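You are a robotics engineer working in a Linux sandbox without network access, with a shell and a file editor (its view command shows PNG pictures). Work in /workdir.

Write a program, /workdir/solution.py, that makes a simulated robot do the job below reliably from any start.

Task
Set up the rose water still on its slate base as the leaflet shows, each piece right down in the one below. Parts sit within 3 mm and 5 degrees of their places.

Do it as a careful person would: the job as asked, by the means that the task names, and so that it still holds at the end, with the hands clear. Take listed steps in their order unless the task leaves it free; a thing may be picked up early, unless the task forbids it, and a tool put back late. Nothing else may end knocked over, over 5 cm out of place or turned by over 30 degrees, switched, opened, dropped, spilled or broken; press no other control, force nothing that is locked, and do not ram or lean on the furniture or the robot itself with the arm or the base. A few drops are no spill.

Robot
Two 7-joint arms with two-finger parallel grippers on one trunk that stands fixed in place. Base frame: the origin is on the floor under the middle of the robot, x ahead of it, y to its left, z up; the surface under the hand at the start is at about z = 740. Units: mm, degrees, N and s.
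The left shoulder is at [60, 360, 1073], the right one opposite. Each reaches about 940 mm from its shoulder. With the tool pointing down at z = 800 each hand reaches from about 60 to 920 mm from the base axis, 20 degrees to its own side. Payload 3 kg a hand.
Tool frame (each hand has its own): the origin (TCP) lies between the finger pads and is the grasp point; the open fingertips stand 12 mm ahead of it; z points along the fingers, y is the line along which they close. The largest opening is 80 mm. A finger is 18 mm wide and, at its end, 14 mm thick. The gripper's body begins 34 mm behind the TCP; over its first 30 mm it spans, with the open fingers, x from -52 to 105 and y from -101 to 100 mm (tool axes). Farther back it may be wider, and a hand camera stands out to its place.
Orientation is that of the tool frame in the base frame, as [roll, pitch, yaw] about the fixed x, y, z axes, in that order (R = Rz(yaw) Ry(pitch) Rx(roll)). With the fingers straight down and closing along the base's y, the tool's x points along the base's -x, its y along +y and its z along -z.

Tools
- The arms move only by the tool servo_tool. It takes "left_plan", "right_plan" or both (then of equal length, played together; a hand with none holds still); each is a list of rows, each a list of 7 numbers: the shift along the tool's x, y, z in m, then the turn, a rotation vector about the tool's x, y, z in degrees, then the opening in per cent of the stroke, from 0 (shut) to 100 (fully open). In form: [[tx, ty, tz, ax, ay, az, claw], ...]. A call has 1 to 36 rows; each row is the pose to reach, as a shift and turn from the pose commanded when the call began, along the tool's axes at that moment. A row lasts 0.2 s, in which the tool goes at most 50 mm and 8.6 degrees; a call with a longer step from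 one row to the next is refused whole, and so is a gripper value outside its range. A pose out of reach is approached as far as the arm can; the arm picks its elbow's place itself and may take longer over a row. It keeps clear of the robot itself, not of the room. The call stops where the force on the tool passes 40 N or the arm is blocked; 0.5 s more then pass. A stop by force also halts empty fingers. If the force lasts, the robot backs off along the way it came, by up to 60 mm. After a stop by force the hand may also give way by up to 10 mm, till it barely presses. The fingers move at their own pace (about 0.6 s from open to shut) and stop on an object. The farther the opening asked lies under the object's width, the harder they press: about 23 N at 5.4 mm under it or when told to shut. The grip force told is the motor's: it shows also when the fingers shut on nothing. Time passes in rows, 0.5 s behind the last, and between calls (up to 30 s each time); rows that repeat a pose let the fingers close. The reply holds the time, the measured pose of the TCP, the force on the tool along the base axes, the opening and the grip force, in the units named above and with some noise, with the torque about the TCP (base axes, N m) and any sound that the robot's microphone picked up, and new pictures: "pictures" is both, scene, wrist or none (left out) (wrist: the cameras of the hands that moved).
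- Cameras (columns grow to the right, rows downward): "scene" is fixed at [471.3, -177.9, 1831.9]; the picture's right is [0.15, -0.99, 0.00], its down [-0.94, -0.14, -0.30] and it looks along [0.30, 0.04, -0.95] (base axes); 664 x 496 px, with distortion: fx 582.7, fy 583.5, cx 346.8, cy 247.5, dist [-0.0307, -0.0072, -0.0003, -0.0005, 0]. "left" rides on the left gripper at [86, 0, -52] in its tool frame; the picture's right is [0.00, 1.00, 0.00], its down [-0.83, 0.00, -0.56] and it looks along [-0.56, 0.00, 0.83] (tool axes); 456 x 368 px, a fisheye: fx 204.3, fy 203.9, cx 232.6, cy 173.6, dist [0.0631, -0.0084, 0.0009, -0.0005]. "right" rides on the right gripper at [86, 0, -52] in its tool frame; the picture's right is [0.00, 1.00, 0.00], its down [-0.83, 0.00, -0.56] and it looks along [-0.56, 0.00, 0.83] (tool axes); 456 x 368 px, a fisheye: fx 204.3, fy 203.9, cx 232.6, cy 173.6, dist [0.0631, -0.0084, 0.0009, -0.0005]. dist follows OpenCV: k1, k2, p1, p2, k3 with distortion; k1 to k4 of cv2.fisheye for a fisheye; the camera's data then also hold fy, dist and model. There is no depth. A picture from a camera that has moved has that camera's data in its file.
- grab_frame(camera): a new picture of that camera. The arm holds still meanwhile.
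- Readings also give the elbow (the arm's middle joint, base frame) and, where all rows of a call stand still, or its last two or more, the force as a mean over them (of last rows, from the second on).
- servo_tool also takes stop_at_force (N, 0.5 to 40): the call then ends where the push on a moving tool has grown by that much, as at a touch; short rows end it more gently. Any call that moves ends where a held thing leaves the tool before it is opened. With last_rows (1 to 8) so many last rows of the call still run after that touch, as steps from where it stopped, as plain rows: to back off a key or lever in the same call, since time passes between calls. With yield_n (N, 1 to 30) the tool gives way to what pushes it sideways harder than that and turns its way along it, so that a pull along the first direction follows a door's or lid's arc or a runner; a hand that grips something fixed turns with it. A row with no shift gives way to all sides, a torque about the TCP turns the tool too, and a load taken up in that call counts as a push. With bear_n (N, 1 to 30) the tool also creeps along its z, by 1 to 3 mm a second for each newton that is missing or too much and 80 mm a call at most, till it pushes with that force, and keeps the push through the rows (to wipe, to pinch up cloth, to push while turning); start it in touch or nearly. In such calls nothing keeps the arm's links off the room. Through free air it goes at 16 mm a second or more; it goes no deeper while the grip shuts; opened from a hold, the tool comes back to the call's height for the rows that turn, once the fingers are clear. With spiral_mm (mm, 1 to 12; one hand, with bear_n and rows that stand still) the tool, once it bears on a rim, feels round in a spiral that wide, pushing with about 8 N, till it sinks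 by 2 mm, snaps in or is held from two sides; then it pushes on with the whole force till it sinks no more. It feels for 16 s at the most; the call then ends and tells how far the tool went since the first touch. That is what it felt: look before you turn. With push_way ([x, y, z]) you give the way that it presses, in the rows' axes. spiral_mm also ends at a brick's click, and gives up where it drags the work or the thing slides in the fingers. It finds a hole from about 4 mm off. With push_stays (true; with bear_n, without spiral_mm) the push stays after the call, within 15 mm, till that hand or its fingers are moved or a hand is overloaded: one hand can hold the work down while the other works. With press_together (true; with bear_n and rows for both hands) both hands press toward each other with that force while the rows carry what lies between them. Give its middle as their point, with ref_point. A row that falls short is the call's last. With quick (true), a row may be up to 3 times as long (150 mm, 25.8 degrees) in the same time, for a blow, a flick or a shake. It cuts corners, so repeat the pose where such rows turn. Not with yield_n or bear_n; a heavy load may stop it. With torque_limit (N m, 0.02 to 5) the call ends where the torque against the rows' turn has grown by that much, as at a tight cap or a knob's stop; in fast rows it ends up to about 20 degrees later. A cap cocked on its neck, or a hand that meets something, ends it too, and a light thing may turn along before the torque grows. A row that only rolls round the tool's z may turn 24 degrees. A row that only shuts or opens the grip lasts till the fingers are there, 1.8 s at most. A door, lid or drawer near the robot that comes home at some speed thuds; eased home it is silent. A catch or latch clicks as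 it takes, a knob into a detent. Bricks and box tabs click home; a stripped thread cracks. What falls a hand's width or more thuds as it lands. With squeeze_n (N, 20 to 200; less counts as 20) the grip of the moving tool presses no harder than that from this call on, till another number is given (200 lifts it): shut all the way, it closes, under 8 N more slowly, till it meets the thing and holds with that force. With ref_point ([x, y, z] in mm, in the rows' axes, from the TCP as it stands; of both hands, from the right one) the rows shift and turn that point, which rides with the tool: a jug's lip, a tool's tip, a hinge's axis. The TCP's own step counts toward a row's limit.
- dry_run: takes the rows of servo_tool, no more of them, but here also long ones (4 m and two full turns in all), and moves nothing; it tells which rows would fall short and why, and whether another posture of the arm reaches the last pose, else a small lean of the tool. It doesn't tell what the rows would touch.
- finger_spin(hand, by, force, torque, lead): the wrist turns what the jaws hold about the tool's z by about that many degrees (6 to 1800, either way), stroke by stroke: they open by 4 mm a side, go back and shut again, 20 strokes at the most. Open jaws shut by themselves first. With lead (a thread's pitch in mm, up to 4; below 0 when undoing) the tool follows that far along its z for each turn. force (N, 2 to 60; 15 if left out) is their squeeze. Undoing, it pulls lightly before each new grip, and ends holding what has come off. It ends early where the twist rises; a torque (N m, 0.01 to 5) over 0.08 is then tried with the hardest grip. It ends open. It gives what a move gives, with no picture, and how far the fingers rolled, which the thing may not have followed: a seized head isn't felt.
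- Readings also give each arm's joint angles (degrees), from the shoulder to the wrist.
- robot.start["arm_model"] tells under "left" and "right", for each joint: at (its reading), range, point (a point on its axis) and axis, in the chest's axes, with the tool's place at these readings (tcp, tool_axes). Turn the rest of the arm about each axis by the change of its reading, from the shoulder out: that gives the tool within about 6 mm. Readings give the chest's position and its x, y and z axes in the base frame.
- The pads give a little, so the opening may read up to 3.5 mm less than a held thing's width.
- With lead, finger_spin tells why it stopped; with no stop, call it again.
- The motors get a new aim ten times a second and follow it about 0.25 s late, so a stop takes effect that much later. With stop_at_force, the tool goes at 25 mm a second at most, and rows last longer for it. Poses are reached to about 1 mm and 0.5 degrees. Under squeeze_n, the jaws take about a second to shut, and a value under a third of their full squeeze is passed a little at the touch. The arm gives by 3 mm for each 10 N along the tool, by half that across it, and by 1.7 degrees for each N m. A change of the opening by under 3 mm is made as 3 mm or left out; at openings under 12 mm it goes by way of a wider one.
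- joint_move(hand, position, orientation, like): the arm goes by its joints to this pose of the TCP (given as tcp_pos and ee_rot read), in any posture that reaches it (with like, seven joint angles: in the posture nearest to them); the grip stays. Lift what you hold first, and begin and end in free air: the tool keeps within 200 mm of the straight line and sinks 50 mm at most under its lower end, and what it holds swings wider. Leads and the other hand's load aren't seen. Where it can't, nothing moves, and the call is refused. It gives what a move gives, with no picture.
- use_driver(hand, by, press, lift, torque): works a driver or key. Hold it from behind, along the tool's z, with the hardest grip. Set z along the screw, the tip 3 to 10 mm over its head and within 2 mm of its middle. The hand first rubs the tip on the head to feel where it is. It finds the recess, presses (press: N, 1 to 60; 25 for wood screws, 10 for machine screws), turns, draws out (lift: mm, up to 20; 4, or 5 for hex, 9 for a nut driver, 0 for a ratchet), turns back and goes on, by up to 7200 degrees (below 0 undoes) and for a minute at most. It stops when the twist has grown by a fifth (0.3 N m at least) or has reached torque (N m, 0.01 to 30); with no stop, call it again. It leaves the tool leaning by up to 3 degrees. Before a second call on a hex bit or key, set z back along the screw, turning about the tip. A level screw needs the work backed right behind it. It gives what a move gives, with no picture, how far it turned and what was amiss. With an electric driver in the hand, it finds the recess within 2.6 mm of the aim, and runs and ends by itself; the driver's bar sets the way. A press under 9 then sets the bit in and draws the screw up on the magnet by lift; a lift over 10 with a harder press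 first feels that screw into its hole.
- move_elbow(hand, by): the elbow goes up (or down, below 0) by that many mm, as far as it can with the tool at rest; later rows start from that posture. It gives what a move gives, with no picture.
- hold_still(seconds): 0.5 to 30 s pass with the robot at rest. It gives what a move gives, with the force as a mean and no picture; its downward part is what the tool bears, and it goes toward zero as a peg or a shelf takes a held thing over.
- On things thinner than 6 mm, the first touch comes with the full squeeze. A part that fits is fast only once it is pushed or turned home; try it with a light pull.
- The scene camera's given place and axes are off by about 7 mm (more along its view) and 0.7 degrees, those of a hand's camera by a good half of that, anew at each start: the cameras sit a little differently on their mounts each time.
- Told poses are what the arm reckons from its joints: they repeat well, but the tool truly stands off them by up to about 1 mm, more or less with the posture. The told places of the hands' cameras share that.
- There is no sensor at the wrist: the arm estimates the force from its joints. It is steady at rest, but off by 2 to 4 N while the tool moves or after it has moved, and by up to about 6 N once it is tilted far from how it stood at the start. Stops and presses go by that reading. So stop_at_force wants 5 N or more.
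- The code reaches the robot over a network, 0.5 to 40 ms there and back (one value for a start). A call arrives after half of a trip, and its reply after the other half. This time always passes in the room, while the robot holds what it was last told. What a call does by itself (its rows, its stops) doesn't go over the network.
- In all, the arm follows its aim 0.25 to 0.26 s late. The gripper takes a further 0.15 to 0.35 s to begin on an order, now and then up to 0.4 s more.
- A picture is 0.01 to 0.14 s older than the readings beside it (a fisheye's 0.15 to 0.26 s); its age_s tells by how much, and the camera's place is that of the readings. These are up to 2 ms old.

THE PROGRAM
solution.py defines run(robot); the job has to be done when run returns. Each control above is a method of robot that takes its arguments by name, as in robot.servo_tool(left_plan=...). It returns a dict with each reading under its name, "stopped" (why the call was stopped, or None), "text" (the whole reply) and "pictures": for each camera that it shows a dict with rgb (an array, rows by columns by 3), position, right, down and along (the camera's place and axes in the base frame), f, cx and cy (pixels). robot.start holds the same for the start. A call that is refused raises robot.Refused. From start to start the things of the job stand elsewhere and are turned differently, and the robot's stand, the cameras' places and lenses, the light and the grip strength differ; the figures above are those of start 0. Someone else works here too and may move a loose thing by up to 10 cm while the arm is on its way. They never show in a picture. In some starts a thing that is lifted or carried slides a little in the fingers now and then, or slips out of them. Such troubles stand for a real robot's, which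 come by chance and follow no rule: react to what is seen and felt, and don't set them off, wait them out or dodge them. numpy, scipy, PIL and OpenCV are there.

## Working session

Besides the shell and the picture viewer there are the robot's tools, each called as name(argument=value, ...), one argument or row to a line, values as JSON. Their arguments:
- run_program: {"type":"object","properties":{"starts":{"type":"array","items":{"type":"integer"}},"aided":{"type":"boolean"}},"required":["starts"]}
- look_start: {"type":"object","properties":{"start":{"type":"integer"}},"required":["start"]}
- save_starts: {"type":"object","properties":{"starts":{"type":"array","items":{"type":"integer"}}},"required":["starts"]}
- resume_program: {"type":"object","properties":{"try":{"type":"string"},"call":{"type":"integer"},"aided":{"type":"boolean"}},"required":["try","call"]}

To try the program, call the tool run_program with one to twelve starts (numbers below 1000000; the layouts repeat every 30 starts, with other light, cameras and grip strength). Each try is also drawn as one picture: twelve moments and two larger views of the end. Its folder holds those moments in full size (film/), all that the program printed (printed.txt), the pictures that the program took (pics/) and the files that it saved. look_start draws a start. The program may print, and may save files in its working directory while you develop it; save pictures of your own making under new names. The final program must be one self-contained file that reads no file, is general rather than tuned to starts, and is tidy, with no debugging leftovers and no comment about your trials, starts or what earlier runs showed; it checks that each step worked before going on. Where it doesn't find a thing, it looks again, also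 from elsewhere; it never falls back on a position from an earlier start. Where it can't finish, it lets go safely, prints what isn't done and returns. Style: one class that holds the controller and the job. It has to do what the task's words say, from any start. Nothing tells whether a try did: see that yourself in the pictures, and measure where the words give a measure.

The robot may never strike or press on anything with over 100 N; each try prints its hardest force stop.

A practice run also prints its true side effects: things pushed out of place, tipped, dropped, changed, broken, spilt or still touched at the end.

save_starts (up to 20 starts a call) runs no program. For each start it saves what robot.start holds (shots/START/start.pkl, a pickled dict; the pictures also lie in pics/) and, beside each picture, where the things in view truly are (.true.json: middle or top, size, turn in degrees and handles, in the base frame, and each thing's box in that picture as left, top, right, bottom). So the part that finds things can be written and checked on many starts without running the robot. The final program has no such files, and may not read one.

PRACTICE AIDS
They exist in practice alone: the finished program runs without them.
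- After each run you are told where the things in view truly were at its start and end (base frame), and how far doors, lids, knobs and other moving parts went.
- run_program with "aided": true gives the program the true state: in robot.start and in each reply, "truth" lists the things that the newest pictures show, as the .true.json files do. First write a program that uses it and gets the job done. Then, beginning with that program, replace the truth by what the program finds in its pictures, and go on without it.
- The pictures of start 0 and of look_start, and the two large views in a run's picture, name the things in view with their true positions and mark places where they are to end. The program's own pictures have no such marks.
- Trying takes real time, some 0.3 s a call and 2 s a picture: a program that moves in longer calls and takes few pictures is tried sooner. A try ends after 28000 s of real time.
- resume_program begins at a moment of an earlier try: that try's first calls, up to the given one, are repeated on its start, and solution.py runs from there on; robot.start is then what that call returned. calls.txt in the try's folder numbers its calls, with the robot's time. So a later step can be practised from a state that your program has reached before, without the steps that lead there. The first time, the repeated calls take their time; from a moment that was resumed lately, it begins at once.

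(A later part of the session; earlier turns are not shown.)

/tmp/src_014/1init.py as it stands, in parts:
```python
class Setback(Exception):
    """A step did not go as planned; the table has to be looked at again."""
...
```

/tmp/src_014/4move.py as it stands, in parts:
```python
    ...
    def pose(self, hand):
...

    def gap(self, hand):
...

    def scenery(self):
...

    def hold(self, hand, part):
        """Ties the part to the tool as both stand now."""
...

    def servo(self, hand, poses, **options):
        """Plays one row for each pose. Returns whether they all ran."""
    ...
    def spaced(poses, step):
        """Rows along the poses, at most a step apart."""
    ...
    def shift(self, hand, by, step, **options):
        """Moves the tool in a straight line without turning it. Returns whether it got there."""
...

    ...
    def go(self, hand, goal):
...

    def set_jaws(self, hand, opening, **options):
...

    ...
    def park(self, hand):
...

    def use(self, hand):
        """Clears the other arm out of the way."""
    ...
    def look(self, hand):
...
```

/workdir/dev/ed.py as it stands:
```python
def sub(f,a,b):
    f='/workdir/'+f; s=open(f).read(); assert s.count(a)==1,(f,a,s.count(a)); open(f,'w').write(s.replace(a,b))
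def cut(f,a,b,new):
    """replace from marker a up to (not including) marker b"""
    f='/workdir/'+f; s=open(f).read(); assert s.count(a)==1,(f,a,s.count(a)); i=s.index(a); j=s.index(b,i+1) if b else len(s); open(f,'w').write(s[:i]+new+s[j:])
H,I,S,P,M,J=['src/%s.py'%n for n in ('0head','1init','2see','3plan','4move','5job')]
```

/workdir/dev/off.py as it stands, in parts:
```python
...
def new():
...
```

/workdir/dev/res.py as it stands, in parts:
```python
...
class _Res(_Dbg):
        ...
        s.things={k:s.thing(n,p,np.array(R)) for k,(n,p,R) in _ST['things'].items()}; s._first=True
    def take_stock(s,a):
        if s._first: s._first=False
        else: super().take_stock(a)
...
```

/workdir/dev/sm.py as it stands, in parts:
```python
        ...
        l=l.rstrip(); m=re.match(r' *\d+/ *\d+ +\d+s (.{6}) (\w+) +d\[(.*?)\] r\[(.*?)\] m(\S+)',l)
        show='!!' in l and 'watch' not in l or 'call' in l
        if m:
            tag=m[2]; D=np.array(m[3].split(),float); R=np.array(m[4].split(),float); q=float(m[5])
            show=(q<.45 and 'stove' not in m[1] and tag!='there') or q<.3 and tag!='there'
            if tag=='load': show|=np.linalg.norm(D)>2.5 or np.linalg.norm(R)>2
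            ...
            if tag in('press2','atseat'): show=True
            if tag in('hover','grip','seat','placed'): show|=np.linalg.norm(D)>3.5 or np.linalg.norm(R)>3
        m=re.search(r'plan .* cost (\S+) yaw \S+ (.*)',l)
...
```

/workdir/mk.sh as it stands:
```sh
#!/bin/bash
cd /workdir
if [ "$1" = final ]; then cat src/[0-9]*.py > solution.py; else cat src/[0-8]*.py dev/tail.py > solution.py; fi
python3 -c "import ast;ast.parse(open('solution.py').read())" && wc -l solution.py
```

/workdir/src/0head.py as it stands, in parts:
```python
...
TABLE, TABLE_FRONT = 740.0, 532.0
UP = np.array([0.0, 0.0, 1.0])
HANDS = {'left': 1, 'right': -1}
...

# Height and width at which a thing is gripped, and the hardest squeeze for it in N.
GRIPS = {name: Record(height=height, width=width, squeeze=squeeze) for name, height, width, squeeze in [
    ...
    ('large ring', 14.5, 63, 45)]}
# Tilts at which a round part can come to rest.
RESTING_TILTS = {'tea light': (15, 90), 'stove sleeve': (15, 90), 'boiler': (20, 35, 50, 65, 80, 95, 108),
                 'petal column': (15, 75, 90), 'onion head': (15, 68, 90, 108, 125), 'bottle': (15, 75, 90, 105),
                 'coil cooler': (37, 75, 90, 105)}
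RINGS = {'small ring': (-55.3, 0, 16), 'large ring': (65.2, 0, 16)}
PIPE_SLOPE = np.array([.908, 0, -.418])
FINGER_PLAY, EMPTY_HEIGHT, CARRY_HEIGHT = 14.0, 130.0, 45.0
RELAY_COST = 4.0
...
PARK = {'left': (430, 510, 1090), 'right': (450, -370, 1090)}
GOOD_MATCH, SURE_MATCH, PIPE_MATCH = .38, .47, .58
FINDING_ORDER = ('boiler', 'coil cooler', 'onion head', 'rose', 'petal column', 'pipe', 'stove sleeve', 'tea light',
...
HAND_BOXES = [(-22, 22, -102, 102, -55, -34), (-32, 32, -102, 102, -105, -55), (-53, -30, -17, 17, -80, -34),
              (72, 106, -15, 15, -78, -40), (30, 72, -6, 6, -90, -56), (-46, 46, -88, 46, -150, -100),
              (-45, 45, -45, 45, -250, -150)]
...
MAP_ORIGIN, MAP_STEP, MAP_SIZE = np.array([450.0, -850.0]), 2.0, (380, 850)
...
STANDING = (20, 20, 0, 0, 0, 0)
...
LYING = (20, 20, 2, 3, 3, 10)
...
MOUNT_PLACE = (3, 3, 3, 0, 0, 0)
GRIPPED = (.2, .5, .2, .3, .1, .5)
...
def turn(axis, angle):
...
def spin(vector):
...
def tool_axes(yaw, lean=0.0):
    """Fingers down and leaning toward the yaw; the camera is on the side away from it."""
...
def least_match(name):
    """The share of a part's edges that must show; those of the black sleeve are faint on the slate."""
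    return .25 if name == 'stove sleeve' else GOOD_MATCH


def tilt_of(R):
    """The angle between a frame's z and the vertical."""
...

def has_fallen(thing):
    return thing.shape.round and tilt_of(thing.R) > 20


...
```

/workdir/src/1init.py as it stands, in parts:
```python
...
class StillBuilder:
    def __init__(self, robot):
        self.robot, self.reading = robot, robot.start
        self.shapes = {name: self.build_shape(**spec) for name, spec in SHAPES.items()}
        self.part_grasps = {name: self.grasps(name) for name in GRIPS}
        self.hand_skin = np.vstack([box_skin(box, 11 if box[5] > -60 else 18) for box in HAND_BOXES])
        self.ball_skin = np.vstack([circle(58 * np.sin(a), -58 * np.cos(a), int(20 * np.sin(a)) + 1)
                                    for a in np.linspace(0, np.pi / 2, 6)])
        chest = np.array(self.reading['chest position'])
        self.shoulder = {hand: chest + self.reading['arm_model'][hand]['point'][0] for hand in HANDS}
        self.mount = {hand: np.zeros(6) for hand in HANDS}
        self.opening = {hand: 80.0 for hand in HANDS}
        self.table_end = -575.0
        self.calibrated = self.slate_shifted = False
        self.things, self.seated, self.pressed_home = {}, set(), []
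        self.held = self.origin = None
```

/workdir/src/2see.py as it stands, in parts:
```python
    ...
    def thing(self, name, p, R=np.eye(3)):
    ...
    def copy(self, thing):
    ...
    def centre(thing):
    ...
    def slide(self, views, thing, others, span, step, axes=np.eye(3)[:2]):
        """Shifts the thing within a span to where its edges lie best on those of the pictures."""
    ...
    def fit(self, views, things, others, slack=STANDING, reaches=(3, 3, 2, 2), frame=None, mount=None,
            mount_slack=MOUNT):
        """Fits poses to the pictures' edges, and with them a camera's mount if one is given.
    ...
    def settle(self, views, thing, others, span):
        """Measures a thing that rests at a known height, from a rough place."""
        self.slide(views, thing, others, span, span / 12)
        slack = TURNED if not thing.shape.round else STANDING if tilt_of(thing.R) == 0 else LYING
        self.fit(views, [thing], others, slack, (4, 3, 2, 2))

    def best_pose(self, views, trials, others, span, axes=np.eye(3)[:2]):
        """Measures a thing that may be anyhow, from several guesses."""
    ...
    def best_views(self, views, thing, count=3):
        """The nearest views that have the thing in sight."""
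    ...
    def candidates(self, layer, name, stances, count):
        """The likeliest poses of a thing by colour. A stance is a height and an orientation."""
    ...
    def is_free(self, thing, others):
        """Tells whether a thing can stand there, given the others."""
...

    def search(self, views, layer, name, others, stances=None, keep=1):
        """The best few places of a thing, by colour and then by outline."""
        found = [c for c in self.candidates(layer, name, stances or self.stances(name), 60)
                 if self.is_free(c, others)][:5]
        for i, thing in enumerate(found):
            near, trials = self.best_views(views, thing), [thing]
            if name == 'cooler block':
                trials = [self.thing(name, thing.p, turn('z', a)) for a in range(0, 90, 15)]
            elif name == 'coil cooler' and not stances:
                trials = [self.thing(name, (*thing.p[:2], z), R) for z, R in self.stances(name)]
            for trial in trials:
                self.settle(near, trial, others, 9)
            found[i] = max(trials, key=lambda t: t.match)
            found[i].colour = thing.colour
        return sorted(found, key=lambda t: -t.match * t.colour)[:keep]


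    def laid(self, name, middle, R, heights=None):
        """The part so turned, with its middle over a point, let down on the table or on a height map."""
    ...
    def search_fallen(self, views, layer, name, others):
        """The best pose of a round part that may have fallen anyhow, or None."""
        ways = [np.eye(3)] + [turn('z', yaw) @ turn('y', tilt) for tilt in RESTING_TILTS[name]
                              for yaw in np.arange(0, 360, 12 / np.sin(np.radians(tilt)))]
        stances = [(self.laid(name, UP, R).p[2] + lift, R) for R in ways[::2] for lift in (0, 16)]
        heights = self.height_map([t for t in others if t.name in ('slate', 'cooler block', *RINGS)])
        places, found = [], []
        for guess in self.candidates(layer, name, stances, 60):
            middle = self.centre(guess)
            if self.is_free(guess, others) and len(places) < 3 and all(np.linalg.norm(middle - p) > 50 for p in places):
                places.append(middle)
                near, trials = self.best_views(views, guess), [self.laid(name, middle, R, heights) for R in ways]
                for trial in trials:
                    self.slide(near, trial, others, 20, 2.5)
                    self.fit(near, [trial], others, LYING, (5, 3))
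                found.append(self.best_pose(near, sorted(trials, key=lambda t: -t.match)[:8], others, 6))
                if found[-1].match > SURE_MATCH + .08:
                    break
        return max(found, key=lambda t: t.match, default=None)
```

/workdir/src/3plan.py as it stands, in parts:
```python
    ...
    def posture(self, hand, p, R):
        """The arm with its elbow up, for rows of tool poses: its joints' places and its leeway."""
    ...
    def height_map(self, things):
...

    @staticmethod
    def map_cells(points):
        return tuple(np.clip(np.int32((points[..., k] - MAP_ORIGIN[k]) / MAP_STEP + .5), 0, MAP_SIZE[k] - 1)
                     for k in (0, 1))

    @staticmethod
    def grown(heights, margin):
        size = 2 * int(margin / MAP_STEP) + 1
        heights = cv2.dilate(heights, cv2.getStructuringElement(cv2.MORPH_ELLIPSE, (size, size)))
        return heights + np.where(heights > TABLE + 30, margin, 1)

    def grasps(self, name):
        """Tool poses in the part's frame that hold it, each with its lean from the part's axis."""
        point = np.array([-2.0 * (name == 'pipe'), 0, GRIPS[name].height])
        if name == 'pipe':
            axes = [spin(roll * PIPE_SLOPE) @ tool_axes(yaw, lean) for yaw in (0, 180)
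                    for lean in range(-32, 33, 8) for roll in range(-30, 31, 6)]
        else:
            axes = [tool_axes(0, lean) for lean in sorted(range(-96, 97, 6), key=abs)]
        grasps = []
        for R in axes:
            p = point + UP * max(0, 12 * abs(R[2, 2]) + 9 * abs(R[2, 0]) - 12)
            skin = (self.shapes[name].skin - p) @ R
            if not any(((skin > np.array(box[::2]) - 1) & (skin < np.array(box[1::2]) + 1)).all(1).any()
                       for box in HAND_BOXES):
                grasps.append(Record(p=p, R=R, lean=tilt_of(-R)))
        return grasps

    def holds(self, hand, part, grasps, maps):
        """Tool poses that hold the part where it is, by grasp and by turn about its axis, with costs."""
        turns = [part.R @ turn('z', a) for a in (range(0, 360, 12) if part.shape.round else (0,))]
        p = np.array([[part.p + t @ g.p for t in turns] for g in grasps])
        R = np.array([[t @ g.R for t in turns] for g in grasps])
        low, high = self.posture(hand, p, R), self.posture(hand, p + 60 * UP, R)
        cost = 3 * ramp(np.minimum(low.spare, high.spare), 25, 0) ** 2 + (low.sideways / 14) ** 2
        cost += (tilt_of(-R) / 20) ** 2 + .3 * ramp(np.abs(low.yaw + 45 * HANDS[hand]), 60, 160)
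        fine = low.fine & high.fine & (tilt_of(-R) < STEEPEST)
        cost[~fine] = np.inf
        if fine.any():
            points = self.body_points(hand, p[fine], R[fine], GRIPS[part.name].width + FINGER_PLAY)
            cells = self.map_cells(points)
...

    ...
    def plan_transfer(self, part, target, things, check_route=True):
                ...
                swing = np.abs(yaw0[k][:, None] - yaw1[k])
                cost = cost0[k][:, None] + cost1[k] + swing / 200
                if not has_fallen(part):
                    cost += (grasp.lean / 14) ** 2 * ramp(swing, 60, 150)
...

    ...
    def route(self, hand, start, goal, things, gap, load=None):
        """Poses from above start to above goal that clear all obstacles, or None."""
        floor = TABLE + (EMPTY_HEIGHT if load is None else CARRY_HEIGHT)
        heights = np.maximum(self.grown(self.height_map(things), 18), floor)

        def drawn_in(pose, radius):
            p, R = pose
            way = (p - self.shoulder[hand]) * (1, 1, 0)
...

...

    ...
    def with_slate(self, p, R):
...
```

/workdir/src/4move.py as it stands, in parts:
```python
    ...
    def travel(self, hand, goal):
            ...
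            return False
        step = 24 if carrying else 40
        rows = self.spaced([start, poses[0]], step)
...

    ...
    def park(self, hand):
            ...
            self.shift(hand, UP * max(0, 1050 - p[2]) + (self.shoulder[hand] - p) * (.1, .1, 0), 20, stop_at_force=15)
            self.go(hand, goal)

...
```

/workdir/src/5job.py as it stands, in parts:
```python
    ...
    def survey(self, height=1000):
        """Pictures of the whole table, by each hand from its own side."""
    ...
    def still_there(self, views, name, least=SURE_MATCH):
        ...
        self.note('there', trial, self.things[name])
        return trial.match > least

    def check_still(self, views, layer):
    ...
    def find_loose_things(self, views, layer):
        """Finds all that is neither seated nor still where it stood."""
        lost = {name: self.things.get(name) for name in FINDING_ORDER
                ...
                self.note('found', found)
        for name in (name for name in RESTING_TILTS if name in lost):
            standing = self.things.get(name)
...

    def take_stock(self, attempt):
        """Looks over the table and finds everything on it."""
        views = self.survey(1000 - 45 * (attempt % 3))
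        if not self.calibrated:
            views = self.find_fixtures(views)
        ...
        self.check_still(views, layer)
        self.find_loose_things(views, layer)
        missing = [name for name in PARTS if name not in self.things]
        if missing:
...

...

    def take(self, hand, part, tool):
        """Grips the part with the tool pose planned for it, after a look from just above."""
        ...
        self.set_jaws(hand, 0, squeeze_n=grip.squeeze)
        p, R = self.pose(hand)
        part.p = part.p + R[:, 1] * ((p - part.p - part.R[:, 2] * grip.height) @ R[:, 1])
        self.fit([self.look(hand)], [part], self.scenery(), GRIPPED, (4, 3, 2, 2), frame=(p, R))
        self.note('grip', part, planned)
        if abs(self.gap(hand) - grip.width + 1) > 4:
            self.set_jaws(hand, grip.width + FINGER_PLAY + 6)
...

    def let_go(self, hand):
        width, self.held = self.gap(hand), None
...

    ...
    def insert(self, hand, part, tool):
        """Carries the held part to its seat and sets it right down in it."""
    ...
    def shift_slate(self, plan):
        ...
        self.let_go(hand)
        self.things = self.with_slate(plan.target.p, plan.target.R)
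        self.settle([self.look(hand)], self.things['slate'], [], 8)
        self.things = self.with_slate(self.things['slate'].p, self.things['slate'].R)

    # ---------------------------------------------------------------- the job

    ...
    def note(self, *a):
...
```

View /tmp/a.png

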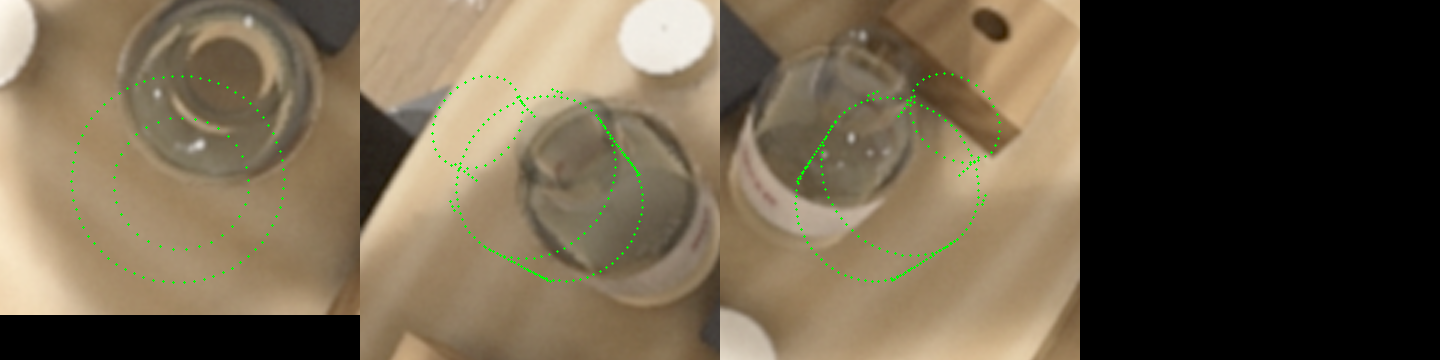

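```bash
cd /workdir/dev; cat > e3.py <<'E'
from ed import *
cut(H,"# Height and width at which","# Tilts at which","""# Heights at which a thing is gripped, the surest first; its width there; the hardest squeeze for it in N.
GRIPS = {name: Record(heights=heights, width=width, squeeze=squeeze) for name, heights, width, squeeze in [
    ('tea light', (18.5,), 38, 20), ('stove sleeve', (23, 32), 58, 30), ('boiler', (85.5,), 59, 35),
    ('petal column', (33, 50), 59, 30), ('onion head', (59,), 17, 30), ('bottle', (54,), 54, 30),
    ('coil cooler', (75, 87), 54, 30), ('pipe', (69,), 8, 45), ('large ring', (14.5,), 63, 45)]}
""")
sub(H,"FINGER_PLAY, EMPTY_HEIGHT, CARRY_HEIGHT = 14.0, 130.0, 45.0","FINGER_PLAY, EMPTY_HEIGHT, CARRY_CLEARANCE = 14.0, 130.0, 22.0")
sub(H,"def has_fallen(thing):\n","def is_upright(thing):\n    return thing.shape.round and tilt_of(thing.R) < 1\n\n\ndef has_fallen(thing):\n")
sub(S,"STANDING if tilt_of(thing.R) == 0 else LYING","STANDING if is_upright(thing) else LYING")
cut(P,"        point = np.array([-2.0 * (name == 'pipe')","    def holds(",'''        if name == 'pipe':
            axes = [spin(roll * PIPE_SLOPE) @ tool_axes(yaw, lean) for yaw in (0, 180)
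                    for lean in range(-32, 33, 8) for roll in range(-30, 31, 6)]
        else:
            axes = [tool_axes(0, lean) for lean in sorted(range(-96, 97, 6), key=abs)]
        grasps = []
        for R in axes:
            for rank, height in enumerate(GRIPS[name].heights):
                p = np.array([-2.0 * (name == 'pipe'), 0, height + max(0, 12 * abs(R[2, 2]) + 9 * abs(R[2, 0]) - 12)])
                skin = (self.shapes[name].skin - p) @ R
                if not any(((skin > np.array(box[::2]) - 1) & (skin < np.array(box[1::2]) + 1)).all(1).any()
                           for box in HAND_BOXES):
                    grasps.append(Record(p=p, R=R, lean=tilt_of(-R), cost=2 * rank))
        return grasps

''')
sub(P,"cost = cost0[k][:, None] + cost1[k] + swing / 200\n","cost = grasp.cost + cost0[k][:, None] + cost1[k] + swing / 200\n")
sub(P,"each with its lean from the part's axis.","each with its lean from the part's axis and a cost.")
cut(P,"    @staticmethod\n    def grown(","    def grasps(",'''    @staticmethod
    def widened(heights, margin):
        size = 2 * int(margin / MAP_STEP) + 1
        return cv2.dilate(heights, cv2.getStructuringElement(cv2.MORPH_ELLIPSE, (size, size)))

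    def grown(self, heights, margin):
        heights = self.widened(heights, margin)
        return heights + np.where(heights > TABLE + 30, margin, 1)

''')
cut(P,"        floor = TABLE + (EMPTY_HEIGHT","\n        def drawn_in","""        heights = self.widened(self.height_map(things), 18) + CARRY_CLEARANCE
        if load is None:
            heights = np.maximum(heights, TABLE + EMPTY_HEIGHT)
""")
sub(M,"step = 24 if carrying else 40","step = 20 if carrying else 40")
cut(M,"            p, R = self.pose(hand)\n            self.shift(hand, UP * max(0, 1050","            self.go(hand, goal)","""            p, R = self.pose(hand)
            top = p + UP * max(0, 1050 - p[2]) + (self.shoulder[hand] - p) * (.1, .1, 0)
            upright = tool_axes(self.posture(hand, p, R).yaw)
            self.servo(hand, self.spaced([(p, R), (top, R), (top, upright)], 10), stop_at_force=15)
""")
# search: at least two views, places that proved wrong count less
sub(S,"        return sorted(found, key=lambda t: -t.match * t.colour)[:keep]\n","""            found[i].match *= self.trust(found[i], near)
        return sorted(found, key=lambda t: -t.match * t.colour)[:keep]
""")
sub(S,"    def search(self, views, layer, name",'''    def trust(self, thing, views):
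        """A factor under 1 for a find that one view alone shows, or that a closer look did not bear out."""
        misses = sum(miss.name == thing.name and np.linalg.norm(self.centre(miss) - self.centre(thing)) < 30
                     for miss in self.misses)
        return .85 ** misses * (1 if len(views) > 1 else .6)

    def search(self, views, layer, name''')
sub(I,"self.things, self.seated, self.pressed_home = {}, set(), []","self.things, self.seated, self.pressed_home, self.misses = {}, set(), [], []")
cut(S,"        for guess in self.candidates(layer, name, stances, 60):\n            middle","        return max(found, key",'''        for guess in self.candidates(layer, name, stances, 60):
            middle = self.centre(guess)
            if (len(places) < 3 and middle[0] < 930 and self.is_free(guess, others)
                    and all(np.linalg.norm(middle - place) > 50 for place in places)):
                places.append(middle)
                near, trials = self.best_views(views, guess), [self.laid(name, middle, R, heights) for R in ways]
                for trial in trials:
                    self.slide(near, trial, others, 20, 2.5)
                    self.fit(near, [trial], others, LYING, (5, 3))
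                found.append(self.best_pose(near, sorted(trials, key=lambda t: -t.match)[:8], others, 6))
                found[-1].match *= self.trust(found[-1], near)
                if found[-1].match > SURE_MATCH + .08:
                    break
''')
cut(J,"        for name in (name for name in RESTING_TILTS if name in lost):","    def take_stock",'''        return list(lost)

    def find_fallen(self, views, layer, name):
        """Looks for a part that does not clearly stand upright in all other ways that it can lie."""
        standing = self.things.get(name)
        if not standing or standing.match < SURE_MATCH + .05:
            fallen = self.search_fallen(views, layer, name, [t for t in self.things.values() if t is not standing])
            if fallen and fallen.match > (standing.match + .05 if standing else GOOD_MATCH):
                self.things[name] = fallen
                self.note('fallen', fallen)

''')
sub(J,'"""Finds all that is neither seated nor still where it stood."""','"""Looks for all that is neither seated nor still where it stood. Returns the names of these."""')
sub(J,"        self.find_loose_things(views, layer)\n","""        for name in self.find_loose_things(views, layer):
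            if attempt and name in RESTING_TILTS:
                self.find_fallen(views, layer, name)
""")
sub(J,"""        views = self.survey(1000 - 45 * (attempt % 3))
""","""        for hand in HANDS if attempt else ():
            self.park(hand)
        views = self.survey(1000 - 45 * (attempt % 3))
""")
# take
cut(J,"    def take(self, hand, part, tool):","    def let_go",'''    def reach_for(self, hand, part, tool):
        """Brings the open fingers round the part, after a look from above. Returns that view."""
        planned = self.copy(part)
        self.use(hand)
        self.opening[hand] = min(80.0, GRIPS[part.name].width + FINGER_PLAY)
        self.go(hand, tool)
        view = self.look(hand)
        self.settle([view], part, self.scenery(), 8)
        self.note('hover', part, planned)
        if part.match < GOOD_MATCH:
            part.p, part.R = planned.p, planned.R
            self.misses.append(planned)
            raise Setback(f'the {part.name} is not where it was')
        swing = part.R @ planned.R.T
        p, R = part.p + swing @ (tool[0] - planned.p), swing @ tool[1]
        above = np.r_[p[:2], self.pose(hand)[0][2]]
        rows = self.spaced([self.pose(hand), (above, R)], 8) + self.spaced([(above, R), (p, R)], 4)
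        if not self.servo(hand, rows, stop_at_force=8) and np.linalg.norm(self.pose(hand)[0] - p) > 2:
            if not self.shift(hand, p - self.pose(hand)[0], 1.5, stop_at_force=8):
                self.shift(hand, 60 * UP, 10)
                raise Setback(f'the hand met something on its way down to the {part.name}')
        return view

    def take(self, hand, part, tool):
        """Grips the part with the tool pose planned for it, and measures how it sits in the fingers."""
        grip, point = GRIPS[part.name], (tool[0] - part.p) @ part.R
        views = [self.reach_for(hand, part, tool), self.look(hand)]
        trial = self.copy(part)
        self.settle(views[1:], trial, [t for t in self.scenery() if t is not part], 6)
        self.note('low', trial, part)
        if trial.match < FAINT_MATCH:
            self.shift(hand, 60 * UP, 10)
            raise Setback(f'the {part.name} was gone when the fingers came down')
        planned = self.copy(part)
        if is_upright(part):
            self.fit(views, [part], self.scenery(), STANDING, (6, 5, 4, 3, 2, 2),
                     mount=self.mount[hand], mount_slack=MOUNT_PLACE)
        self.set_jaws(hand, 0, squeeze_n=grip.squeeze)
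        p, R = self.pose(hand)
        part.p = part.p + R[:, 1] * ((p - part.p - part.R @ point) @ R[:, 1])
        self.fit([self.look(hand)], [part], self.scenery(), GRIPPED, (4, 3, 2, 2), frame=(p, R))
        self.note('grip', part, planned)
        if abs(self.gap(hand) - grip.width + 1) > 4:
            self.set_jaws(hand, grip.width + FINGER_PLAY + 6)
            self.shift(hand, 60 * UP, 10)
            raise Setback(f'the fingers did not close on the {part.name}')
        self.hold(hand, part)
        self.origin = self.copy(part), self.pose(hand)

''')
sub(H,"GOOD_MATCH, SURE_MATCH, PIPE_MATCH = .38, .47, .58","FAINT_MATCH, GOOD_MATCH, SURE_MATCH, PIPE_MATCH = .25, .38, .47, .58")
sub(H,"return .25 if name == 'stove sleeve'","return FAINT_MATCH if name == 'stove sleeve'")
sub(J,"        return trial.match > least\n","        return trial.match * self.trust(trial, views) > least\n")
cut(J,"        self.things = self.with_slate(plan.target.p, plan.target.R)\n","    # ---------------------------------------------------------------- the job",'''        view, trials = self.look(hand), []
        ring = plan.target.p + plan.target.R @ RINGS['large ring']
        for angle in range(-24, 25, 3):
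            R = turn('z', angle) @ self.things['slate'].R
            trials.append(self.thing('slate', ring - R @ RINGS['large ring'], R))
            self.settle([view], trials[-1], [], 8)
        slate = max(trials, key=lambda t: t.match)
        self.note('shift', slate, plan.target)
        self.things = self.with_slate(slate.p, slate.R)

''')
E
python3 e3.py; sed -i "s/in('hover','grip','seat','placed')/in('hover','grip','seat','placed','shift')/; s/show='!!' in l and/show='fallen' in l or '!!' in l and/; s/(q<.45 and 'stove' not in m\[1\] and tag!='there') or q<.3 and tag!='there'/(q<.42 and 'stove' not in m[1] and tag not in('there','press','press2','grip')) or q<.3 and tag not in('there','press')/" sm.py; cd ..; ./mk.sh; python3 - <<'E'
import sys; sys.path.insert(0,'dev')
from off import *
s=new()
for n,g in s.part_grasps.items():
    if n!='pipe': print(n,{c:[int(round(lean(x.R))) if x.lean<89 else 90 for x in g if x.cost==c] and (len([x for x in g if x.cost==c]),max(x.lean for x in g if x.cost==c and x.lean<46).round()) for c in (0,2)})
E
```

```text
1572 solution.py
tea light {0: (33, np.float64(42.0)), 2: []}
stove sleeve {0: (21, np.float64(36.0)), 2: (33, np.float64(42.0))}
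boiler {0: (27, np.float64(42.0)), 2: []}
petal column {0: (17, np.float64(30.0)), 2: (32, np.float64(42.0))}
onion head {0: (32, np.float64(42.0)), 2: []}
bottle {0: (33, np.float64(42.0)), 2: []}
coil cooler {0: (33, np.float64(42.0)), 2: (33, np.float64(42.0))}
large ring {0: (33, np.float64(42.0)), 2: []}
```

run_program(
  starts=[14,15,16,17,18,19,0,4],
)

```text
start 14: the program ran to its end; ended at 318 s after 186 calls; force stops 0; side effects: none; picture: runs/018_start14/film.png
truly, at the start (base frame, mm): slate base middle [750.0, 57.0, 754.0], turned -90.0 degrees; tea light middle [629.0, 91.0, 748.0], turned 87.0 degrees; stove sleeve middle [616.0, 216.0, 762.0], turned -23.0 degrees; copper boiler middle [660.0, 383.0, 786.0], turned 59.0 degrees; petal column middle [870.0, 267.0, 768.0], turned 82.0 degrees; onion head middle [916.0, 354.0, 770.0], turned -165.0 degrees; rose water bottle middle [611.0, -40.0, 782.0], turned 21.0 degrees; coil cooler middle [614.0, -265.0, 792.0], turned 42.0 degrees; swan neck pipe middle [783.0, -197.0, 802.0], turned -109.0 degrees; cooler block middle [630.0, -135.0, 753.0], turned -90.0 degrees; pipe rest middle [783.0, -197.0, 777.0], turned -109.0 degrees; leaflet middle [967.0, -235.0, 873.0], turned -86.0 degrees; name plate middle [660.0, 550.0, 765.0], turned -90.0 degrees
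truly, at the end (base frame, mm): slate base middle [750.0, 57.0, 754.0], turned -90.0 degrees; stove sleeve middle [750.0, 112.0, 778.0], turned -23.0 degrees; copper boiler middle [750.0, 113.0, 839.0], turned 59.0 degrees; petal column middle [751.0, 113.0, 903.0], turned 57.0 degrees; onion head middle [752.0, 114.0, 951.0], turned -177.0 degrees; rose water bottle middle [751.0, -8.0, 798.0], turned 22.0 degrees; coil cooler middle [751.0, -7.0, 877.0], turned 42.0 degrees; swan neck pipe middle [752.0, 53.0, 966.0], turned -91.0 degrees; name plate middle [660.0, 550.0, 765.0], turned -90.0 degrees; plate block middle [660.0, 550.0, 750.0], turned -90.0 degrees; rose block middle [650.0, 655.0, 755.0], turned -90.0 degrees; cooler block middle [630.0, -135.0, 753.0], turned -90.0 degrees
remaining []

start 15: the program ran to its end; ended at 699 s after 337 calls; force stops 0; side effects: still cooler on the floor; picture: runs/018_start15/film.png
truly, at the start (base frame, mm): slate base middle [780.0, 2.0, 754.0], turned 89.0 degrees; tea light middle [668.0, 46.0, 748.0], turned 163.0 degrees; stove sleeve middle [606.0, 127.0, 762.0], turned -76.0 degrees; copper boiler middle [709.0, 317.0, 786.0], turned -15.0 degrees; petal column middle [709.0, 194.0, 768.0], turned 59.0 degrees; onion head middle [912.0, 174.0, 770.0], turned 164.0 degrees; rose water bottle middle [654.0, -80.0, 782.0], turned 39.0 degrees; coil cooler middle [649.0, -284.0, 792.0], turned 172.0 degrees; swan neck pipe middle [755.0, -283.0, 802.0], turned -100.0 degrees; cooler block middle [630.0, -185.0, 753.0], turned -90.0 degrees; pipe rest middle [755.0, -283.0, 777.0], turned -100.0 degrees; name plate middle [660.0, 500.0, 765.0], turned -90.0 degrees; plate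 block middle [660.0, 500.0, 750.0], turned -90.0 degrees
truly, at the end (base frame, mm): slate base middle [780.0, 2.0, 754.0], turned 89.0 degrees; stove sleeve middle [780.0, -53.0, 778.0], turned -77.0 degrees; copper boiler middle [780.0, -52.0, 839.0], turned -30.0 degrees; petal column middle [780.0, -53.0, 903.0], turned 72.0 degrees; onion head middle [781.0, -53.0, 951.0], turned 151.0 degrees; rose water bottle middle [782.0, 67.0, 799.0], turned 41.0 degrees; coil cooler middle [329.0, -207.0, 27.0], turned 172.0 degrees; swan neck pipe middle [755.0, -283.0, 802.0], turned -100.0 degrees; rose head middle [651.0, 606.0, 788.0], turned -50.0 degrees; name plate middle [660.0, 500.0, 765.0], turned -90.0 degrees; plate block middle [660.0, 500.0, 750.0], turned -90.0 degrees; rose block middle [650.0, 605.0, 755.0], turned -90.0 degrees; cooler block middle [628.0, -186.0, 753.0], turned -89.0 degrees
Setback: the hand met something on its way down to the tea light.
Setback: the petal column slipped out of the fingers.
Setback: the coil cooler slipped out of the fingers.
Setback: no way was found to move the coil cooler.
Setback: no way was found to move the coil cooler.
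Setback: no way was found to move the coil cooler.
Setback: no way was found to move the coil cooler.
Setback: no way was found to move the coil cooler.
Setback: no way was found to move the coil cooler.
remaining ['coil cooler', 'pipe']

start 16: the program ran to its end; ended at 483 s after 280 calls; force stops 0; side effects: none; picture: runs/018_start16/film.png
truly, at the start (base frame, mm): slate base middle [771.0, -65.0, 754.0], turned -100.0 degrees; tea light middle [557.0, -23.0, 748.0], turned -167.0 degrees; stove sleeve middle [610.0, 48.0, 762.0], turned -97.0 degrees; copper boiler middle [669.0, 266.0, 786.0], turned 156.0 degrees; petal column middle [676.0, 141.0, 768.0], turned -155.0 degrees; onion head middle [874.0, 142.0, 770.0], turned 1.0 degrees; rose water bottle middle [601.0, -117.0, 782.0], turned 116.0 degrees; coil cooler middle [664.0, -406.0, 792.0], turned -163.0 degrees; swan neck pipe middle [795.0, -343.0, 802.0], turned -60.0 degrees; cooler block middle [630.0, -285.0, 753.0], turned -90.0 degrees; name plate middle [660.0, 400.0, 765.0], turned -90.0 degrees; plate block middle [660.0, 400.0, 750.0], turned -90.0 degrees; pipe rest middle [795.0, -342.0, 777.0], turned -60.0 degrees
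truly, at the end (base frame, mm): slate base middle [771.0, -65.0, 754.0], turned -100.0 degrees; stove sleeve middle [780.0, -11.0, 778.0], turned -97.0 degrees; copper boiler middle [780.0, -10.0, 839.0], turned 156.0 degrees; petal column middle [780.0, -10.0, 903.0], turned -155.0 degrees; onion head middle [871.0, 79.0, 770.0], turned -8.0 degrees; rose water bottle middle [601.0, -117.0, 782.0], turned 116.0 degrees; coil cooler middle [664.0, -406.0, 792.0], turned -163.0 degrees; swan neck pipe middle [795.0, -343.0, 802.0], turned -60.0 degrees; rose head middle [651.0, 506.0, 788.0], turned -50.0 degrees; cooler block middle [630.0, -285.0, 753.0], turned -90.0 degrees; rose block middle [650.0, 505.0, 755.0], turned -90.0 degrees; name plate middle [660.0, 400.0, 765.0], turned -90.0 degrees; plate block middle [660.0, 400.0, 750.0], turned -90.0 degrees
Setback: the onion head slipped out of the fingers.
Setback: no way was found to move the onion head.
Setback: no way was found to move the onion head.
Setback: no way was found to move the onion head.
Setback: no way was found to move the onion head.
Setback: no way was found to move the onion head.
Setback: no way was found to move the onion head.
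Setback: no way was found to move the onion head.
Setback: no way was found to move the onion head.
remaining ['onion head', 'bottle', 'coil cooler', 'pipe']

start 17: the program ran to its end; ended at 487 s after 236 calls; force stops 0; side effects: none; picture: runs/018_start17/film.png
truly, at the start (base frame, mm): slate base middle [778.0, -83.0, 754.0], turned -83.0 degrees; tea light middle [586.0, -11.0, 748.0], turned -109.0 degrees; stove sleeve middle [632.0, 71.0, 762.0], turned 143.0 degrees; copper boiler middle [667.0, 195.0, 786.0], turned -20.0 degrees; petal column middle [868.0, 226.0, 768.0], turned 90.0 degrees; onion head middle [862.0, 140.0, 770.0], turned 146.0 degrees; rose water bottle middle [623.0, -217.0, 782.0], turned -76.0 degrees; coil cooler middle [645.0, -319.0, 802.0], turned -89.0 degrees; swan neck pipe middle [806.0, -357.0, 802.0], turned -101.0 degrees; cooler block middle [645.0, -319.0, 753.0], turned -89.0 degrees; name plate middle [660.0, 400.0, 765.0], turned -90.0 degrees; pipe rest middle [806.0, -356.0, 777.0], turned -101.0 degrees; plate block middle [660.0, 400.0, 750.0], turned -90.0 degrees
truly, at the end (base frame, mm): slate base middle [778.0, -83.0, 754.0], turned -83.0 degrees; tea light middle [772.0, -28.0, 764.0], turned -105.0 degrees; stove sleeve middle [757.0, -8.0, 787.0], turned 145.0 degrees; copper boiler middle [667.0, 195.0, 786.0], turned -20.0 degrees; petal column middle [868.0, 226.0, 768.0], turned 90.0 degrees; onion head middle [862.0, 140.0, 770.0], turned 146.0 degrees; rose water bottle middle [623.0, -217.0, 782.0], turned -76.0 degrees; coil cooler middle [645.0, -319.0, 802.0], turned -89.0 degrees; swan neck pipe middle [806.0, -357.0, 802.0], turned -101.0 degrees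; rose head middle [651.0, 506.0, 788.0], turned -50.0 degrees; cooler block middle [645.0, -319.0, 753.0], turned -89.0 degrees; rose block middle [650.0, 505.0, 755.0], turned -90.0 degrees; name plate middle [660.0, 400.0, 765.0], turned -90.0 degrees; plate block middle [660.0, 400.0, 750.0], turned -90.0 degrees
Setback: the stove sleeve slipped out of the fingers.
Setback: the stove sleeve is not where it was.
Setback: no way was found to move the stove sleeve.
Setback: no way was found to move the stove sleeve.
Setback: no way was found to move the stove sleeve.
Setback: the stove sleeve is not where it was.
Setback: not found: stove sleeve.
Setback: the stove sleeve is not where it was.
Setback: not found: stove sleeve.
remaining ['stove sleeve', 'boiler', 'petal column', 'onion head', 'bottle', 'coil cooler', 'pipe']

start 18: the program ran to its end; ended at 528 s after 291 calls; force stops 0; side effects: none; picture: runs/018_start18/film.png
truly, at the start (base frame, mm): slate base middle [767.0, -76.0, 754.0], turned -89.0 degrees; tea light middle [576.0, 85.0, 748.0], turned 112.0 degrees; stove sleeve middle [606.0, 292.0, 762.0], turned -154.0 degrees; copper boiler middle [693.0, 136.0, 786.0], turned 154.0 degrees; petal column middle [891.0, 132.0, 768.0], turned 103.0 degrees; onion head middle [695.0, 259.0, 770.0], turned -176.0 degrees; rose water bottle middle [643.0, -76.0, 782.0], turned -95.0 degrees; coil cooler middle [633.0, -388.0, 792.0], turned 64.0 degrees; swan neck pipe middle [750.0, -339.0, 802.0], turned -90.0 degrees; cooler block middle [630.0, -285.0, 753.0], turned -90.0 degrees; name plate middle [660.0, 400.0, 765.0], turned -90.0 degrees; plate block middle [660.0, 400.0, 750.0], turned -90.0 degrees; pipe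 rest middle [750.0, -339.0, 777.0], turned -90.0 degrees; rose head middle [651.0, 506.0, 788.0], turned -50.0 degrees; glass dome middle [800.0, 455.0, 822.0], turned -90.0 degrees; rose block middle [650.0, 505.0, 755.0], turned -90.0 degrees
truly, at the end (base frame, mm): slate base middle [767.0, -76.0, 754.0], turned -89.0 degrees; stove sleeve middle [767.0, -21.0, 778.0], turned -154.0 degrees; copper boiler middle [767.0, -21.0, 839.0], turned 154.0 degrees; petal column middle [767.0, -21.0, 903.0], turned 91.0 degrees; onion head middle [779.0, 88.0, 763.0], turned -137.0 degrees; rose water bottle middle [643.0, -76.0, 782.0], turned -95.0 degrees; coil cooler middle [633.0, -388.0, 792.0], turned 64.0 degrees; swan neck pipe middle [750.0, -339.0, 802.0], turned -90.0 degrees; rose head middle [651.0, 506.0, 788.0], turned -50.0 degrees; cooler block middle [630.0, -285.0, 753.0], turned -90.0 degrees; rose block middle [650.0, 505.0, 755.0], turned -90.0 degrees; name plate middle [660.0, 400.0, 765.0], turned -90.0 degrees; plate block middle [660.0, 400.0, 750.0], turned -90.0 degrees; pipe rest middle [750.0, -339.0, 777.0], turned -90.0 degrees
Setback: the tea light was gone when the fingers came down.
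Setback: the onion head slipped out of the fingers.
Setback: no way was found to move the onion head.
Setback: no way was found to move the onion head.
Setback: no way was found to move the onion head.
Setback: no way was found to move the onion head.
Setback: no way was found to move the onion head.
Setback: no way was found to move the onion head.
Setback: no way was found to move the onion head.
remaining ['onion head', 'bottle', 'coil cooler', 'pipe']

start 19: the program ran to its end; ended at 358 s after 210 calls; force stops 0; side effects: none; picture: runs/018_start19/film.png
truly, at the start (base frame, mm): slate base middle [820.0, 130.0, 754.0], turned 179.0 degrees; tea light middle [589.0, 162.0, 748.0], turned -101.0 degrees; stove sleeve middle [594.0, 253.0, 762.0], turned -117.0 degrees; copper boiler middle [612.0, 428.0, 786.0], turned -28.0 degrees; petal column middle [783.0, 251.0, 768.0], turned -16.0 degrees; onion head middle [737.0, 435.0, 770.0], turned 90.0 degrees; rose water bottle middle [613.0, 29.0, 782.0], turned 82.0 degrees; coil cooler middle [602.0, -214.0, 792.0], turned -84.0 degrees; swan neck pipe middle [717.0, -111.0, 802.0], turned -97.0 degrees; cooler block middle [630.0, -85.0, 753.0], turned -90.0 degrees; pipe rest middle [717.0, -111.0, 777.0], turned -97.0 degrees; name plate middle [660.0, 600.0, 765.0], turned -90.0 degrees; plate block middle [660.0, 600.0, 750.0], turned -90.0 degrees; rose head middle [651.0, 706.0, 788.0], turned -50.0 degrees; glass dome middle [800.0, 655.0, 822.0], turned -90.0 degrees; leaflet middle [969.0, -210.0, 873.0], turned -93.0 degrees
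truly, at the end (base frame, mm): slate base middle [820.0, 130.0, 754.0], turned 179.0 degrees; stove sleeve middle [876.0, 130.0, 778.0], turned 171.0 degrees; copper boiler middle [876.0, 131.0, 839.0], turned -41.0 degrees; petal column middle [875.0, 130.0, 903.0], turned -16.0 degrees; onion head middle [876.0, 131.0, 951.0], turned 79.0 degrees; rose water bottle middle [754.0, 131.0, 798.0], turned 82.0 degrees; coil cooler middle [754.0, 131.0, 877.0], turned -84.0 degrees; swan neck pipe middle [815.0, 131.0, 966.0], turned 180.0 degrees; rose head middle [651.0, 706.0, 788.0], turned -50.0 degrees; name plate middle [660.0, 600.0, 765.0], turned -90.0 degrees; plate block middle [660.0, 600.0, 750.0], turned -90.0 degrees; rose block middle [650.0, 705.0, 755.0], turned -90.0 degrees
Setback: the stove sleeve is not where it was.
remaining []

start 0: the program ran to its end; ended at 516 s after 235 calls; force stops 0; side effects: none; picture: runs/018_start0/film.png
truly, at the start (base frame, mm): slate base middle [863.0, -39.0, 754.0], turned -170.0 degrees; tea light middle [636.0, -148.0, 748.0], turned -158.0 degrees; stove sleeve middle [747.0, 160.0, 762.0], turned 144.0 degrees; copper boiler middle [627.0, 76.0, 786.0], turned 87.0 degrees; petal column middle [639.0, 222.0, 768.0], turned 140.0 degrees; onion head middle [842.0, 280.0, 770.0], turned 29.0 degrees; rose water bottle middle [614.0, -402.0, 782.0], turned -39.0 degrees; coil cooler middle [719.0, -178.0, 792.0], turned -118.0 degrees; swan neck pipe middle [780.0, -368.0, 802.0], turned -96.0 degrees; cooler block middle [630.0, -285.0, 753.0], turned -90.0 degrees; name plate middle [660.0, 400.0, 765.0], turned -90.0 degrees; plate block middle [660.0, 400.0, 750.0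], turned -90.0 degrees; pipe rest middle [780.0, -368.0, 777.0], turned -96.0 degrees; rose head middle [651.0, 506.0, 788.0], turned -50.0 degrees
truly, at the end (base frame, mm): slate base middle [827.0, -32.0, 754.0], turned 179.0 degrees; stove sleeve middle [883.0, -33.0, 778.0], turned 83.0 degrees; copper boiler middle [882.0, -34.0, 839.0], turned 77.0 degrees; petal column middle [881.0, -34.0, 903.0], turned 116.0 degrees; onion head middle [882.0, -33.0, 951.0], turned 5.0 degrees; rose water bottle middle [763.0, -30.0, 798.0], turned -39.0 degrees; coil cooler middle [762.0, -30.0, 877.0], turned -118.0 degrees; swan neck pipe middle [821.0, -32.0, 966.0], turned 178.0 degrees; rose head middle [651.0, 506.0, 788.0], turned -50.0 degrees; cooler block middle [630.0, -285.0, 753.0], turned -90.0 degrees; rose block middle [650.0, 505.0, 755.0], turned -90.0 degrees; name plate middle [660.0, 400.0, 765.0], turned -90.0 degrees; plate block middle [660.0, 400.0, 750.0], turned -90.0 degrees
remaining []

start 4: the program ran to its end; ended at 427 s after 225 calls; force stops 0; side effects: none; picture: runs/018_start4/film.png
truly, at the start (base frame, mm): slate base middle [727.0, 127.0, 754.0], turned -96.0 degrees; tea light middle [877.0, 199.0, 748.0], turned 24.0 degrees; stove sleeve middle [591.0, 233.0, 762.0], turned -45.0 degrees; copper boiler middle [603.0, 345.0, 786.0], turned 79.0 degrees; petal column middle [909.0, 301.0, 768.0], turned 93.0 degrees; onion head middle [777.0, 318.0, 770.0], turned 104.0 degrees; rose water bottle middle [590.0, 41.0, 782.0], turned -25.0 degrees; coil cooler middle [601.0, 135.0, 792.0], turned 3.0 degrees; swan neck pipe middle [776.0, -137.0, 802.0], turned -109.0 degrees; cooler block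 middle [630.0, -85.0, 753.0], turned -90.0 degrees; pipe rest middle [776.0, -137.0, 777.0], turned -109.0 degrees; name plate middle [660.0, 600.0, 765.0], turned -90.0 degrees; plate block middle [660.0, 600.0, 750.0], turned -90.0 degrees
truly, at the end (base frame, mm): slate base middle [727.0, 127.0, 754.0], turned -96.0 degrees; stove sleeve middle [732.0, 182.0, 778.0], turned -8.0 degrees; copper boiler middle [732.0, 183.0, 839.0], turned 78.0 degrees; petal column middle [731.0, 183.0, 903.0], turned 105.0 degrees; onion head middle [731.0, 184.0, 951.0], turned 105.0 degrees; rose water bottle middle [721.0, 63.0, 798.0], turned -25.0 degrees; coil cooler middle [721.0, 63.0, 877.0], turned -33.0 degrees; swan neck pipe middle [726.0, 124.0, 966.0], turned -95.0 degrees; rose head middle [651.0, 706.0, 788.0], turned -50.0 degrees; name plate middle [660.0, 600.0, 765.0], turned -90.0 degrees; plate block middle [660.0, 600.0, 750.0], turned -90.0 degrees; rose block middle [650.0, 705.0, 755.0], turned -90.0 degrees
Setback: the boiler is not where it was.
remaining []
```

```bash
cd /workdir; for k in 15 16 17 18; do echo == $k; grep -v "there \|watch\|rose" runs/018_start$k/log.txt | grep -B6 -A4 "slipped" | cut -c1-125; done
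```

```text
== 15
122/44  225s boiler placed d[-1.7 0.6 -1.0] r[0.5 -0.1 0.0] m0.68 n212 at[780.7 -51.7 792.0]
122/44  225s petal  plan   [710.4 194.2 740.0] left lean 12 cost 1.5 yaw -24->-24 
124/45  228s petal  hover  d[-1.6 -0.5 -0.0] r[-0.0 -0.0 -0.0] m0.66 n307
126/46  234s petal  low    d[-0.1 -0.1 -0.0] r[0.0 -0.0 -0.0] m0.59 n224
128/47  236s petal  grip   d[0.1 -0.0 -0.0] r[0.0 -0.0 -0.0] m0.61 n190 at[708.9 193.7 740.0] gap 57.2 73.4 F 28 0
   call 130 stopped in row 5 (left hand): the held thing left the tool; the commanded pose is now the measured one
130/47  239s !! the petal column slipped out of the fingers
149/55  263s petal  found  [723.4 181.8 740.0] m0.59 axis [-0.0 -0.0 57.3]
149/55  263s petal  plan   [723.4 181.8 740.0] left lean 12 cost 1.5 yaw -24->-24 
152/56  272s petal  hover  d[-1.5 0.3 -0.0] r[-0.0 -0.0 -0.0] m0.68 n303
154/57  278s petal  low    d[-0.2 -1.4 -0.0] r[0.0 -0.0 0.0] m0.61 n226
--
210/77  368s bottle placed d[1.0 -0.6 0.8] r[-0.6 -0.7 0.0] m0.67 n191 at[782.3 67.3 756.8]
210/77  368s coil c plan   [650.4 -283.7 740.0] right lean 12 cost 3.8 yaw 12->48 
213/78  375s coil c hover  d[-0.1 0.1 -0.0] r[0.0 -0.0 -0.0] m0.61 n256
215/79  380s coil c low    d[0.8 0.2 -0.0] r[0.0 -0.0 -0.0] m0.70 n218
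217/80  381s coil c grip   d[0.3 0.3 0.1] r[-0.1 -0.0 -0.0] m0.59 n191 at[650.6 -283.2 740.1] gap 67.9 52.7 F 0 30
   call 219 stopped in row 13 (right hand): the held thing left the tool; the commanded pose is now the measured one
219/80  386s !! the coil cooler slipped out of the fingers
238/88  410s coil c fallen [845.3 -494.9 746.2] m0.52 axis [40.7 6.2 39.9]
238/88  410s !! no way was found to move the coil cooler
258/96  463s !! no way was found to move the coil cooler
277/104  510s coil c fallen [845.3 -499.0 743.2] m0.45 axis [37.6 2.6 43.1]
== 16
112/41  206s petal  placed d[0.7 1.3 -1.1] r[1.3 -0.8 0.0] m0.66 n276 at[781.5 -8.0 873.9]
112/41  206s onion  plan   [876.4 143.3 740.0] left lean 18 cost 2.2 yaw -24->-24 
115/42  215s onion  hover  d[-0.8 0.3 -0.0] r[-0.0 -0.0 -0.0] m0.68 n174
117/43  220s onion  low    d[0.3 -0.6 0.0] r[-0.0 0.0 -0.0] m0.68 n195
119/44  222s onion  grip   d[0.5 0.7 0.0] r[0.1 -0.0 0.0] m0.54 n150 at[876.1 144.3 740.0] gap 16.4 72.6 F 31 0
   call 121 stopped in row 8 (left hand): the held thing left the tool; the commanded pose is now the measured one
121/44  226s !! the onion head slipped out of the fingers
143/52  255s onion  found  [871.0 79.0 740.0] m0.56 axis [0.0 0.0 57.3]
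143/52  255s !! no way was found to move the onion head
162/60  286s !! no way was found to move the onion head
181/68  317s !! no way was found to move the onion head
== 17
 55/21   96s tea li placed d[-0.3 -0.2 1.5] r[0.1 -0.0 0.0] m0.86 n75 at[771.1 -27.9 757.5]
 55/21   96s stove  plan   [631.7 70.0 740.0] right lean 6 cost 0.2 yaw 36->36 
 57/22   99s stove  hover  d[-0.2 1.6 -0.0] r[-0.0 -0.0 -0.0] m0.73 n233
 59/23  106s stove  low    d[0.3 0.1 0.0] r[-0.0 0.0 -0.0] m0.61 n92
 61/24  108s stove  grip   d[-0.3 -0.3 0.0] r[0.0 0.0 0.0] m0.66 n57 at[631.1 71.2 740.0] gap 80.0 58.4 F 0 31
   call 65 stopped in row 5 (right hand): the held thing left the tool; the commanded pose is now the measured one
 65/25  114s !! the stove sleeve slipped out of the fingers
 85/33  140s stove  fallen [796.6 -164.0 792.9] m0.40 axis [-53.1 21.5 0.0]
 85/33  140s stove  plan   [796.6 -164.0 792.9] left lean 42 cost 21.2 yaw -26->-51 [580.0 80.0 740.0]
 88/34  165s stove  hover  d[-0.7 3.7 0.0] r[-0.4 -0.9 -0.2] m0.37 n219
 88/34  165s !! the stove sleeve is not where it was
== 18
142/54  251s petal  placed d[0.6 0.1 -0.3] r[-0.1 -0.4 0.0] m0.72 n292 at[769.7 -20.8 874.7]
142/54  251s onion  plan   [697.4 260.0 740.0] left lean 12 cost 0.8 yaw -24->-24 
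144/55  254s onion  hover  d[-0.3 0.6 -0.0] r[-0.0 -0.0 0.0] m0.65 n166
146/56  260s onion  low    d[-0.6 -0.9 -0.0] r[-0.0 -0.0 0.0] m0.68 n185
148/57  262s onion  grip   d[-0.0 -0.0 0.0] r[-0.0 0.0 -0.0] m0.64 n143 at[697.1 260.6 740.0] gap 16.8 51.2 F 26 0
   call 150 stopped in row 11 (left hand): the held thing left the tool; the commanded pose is now the measured one
150/57  267s !! the onion head slipped out of the fingers
171/65  294s onion  found  [777.3 97.9 740.0] m0.41 axis [-0.0 0.0 57.3]
171/65  294s onion  fallen [768.1 110.1 777.3] m0.77 axis [23.8 -42.5 -30.2]
171/65  294s !! no way was found to move the onion head
190/73  332s !! no way was found to move the onion head
```

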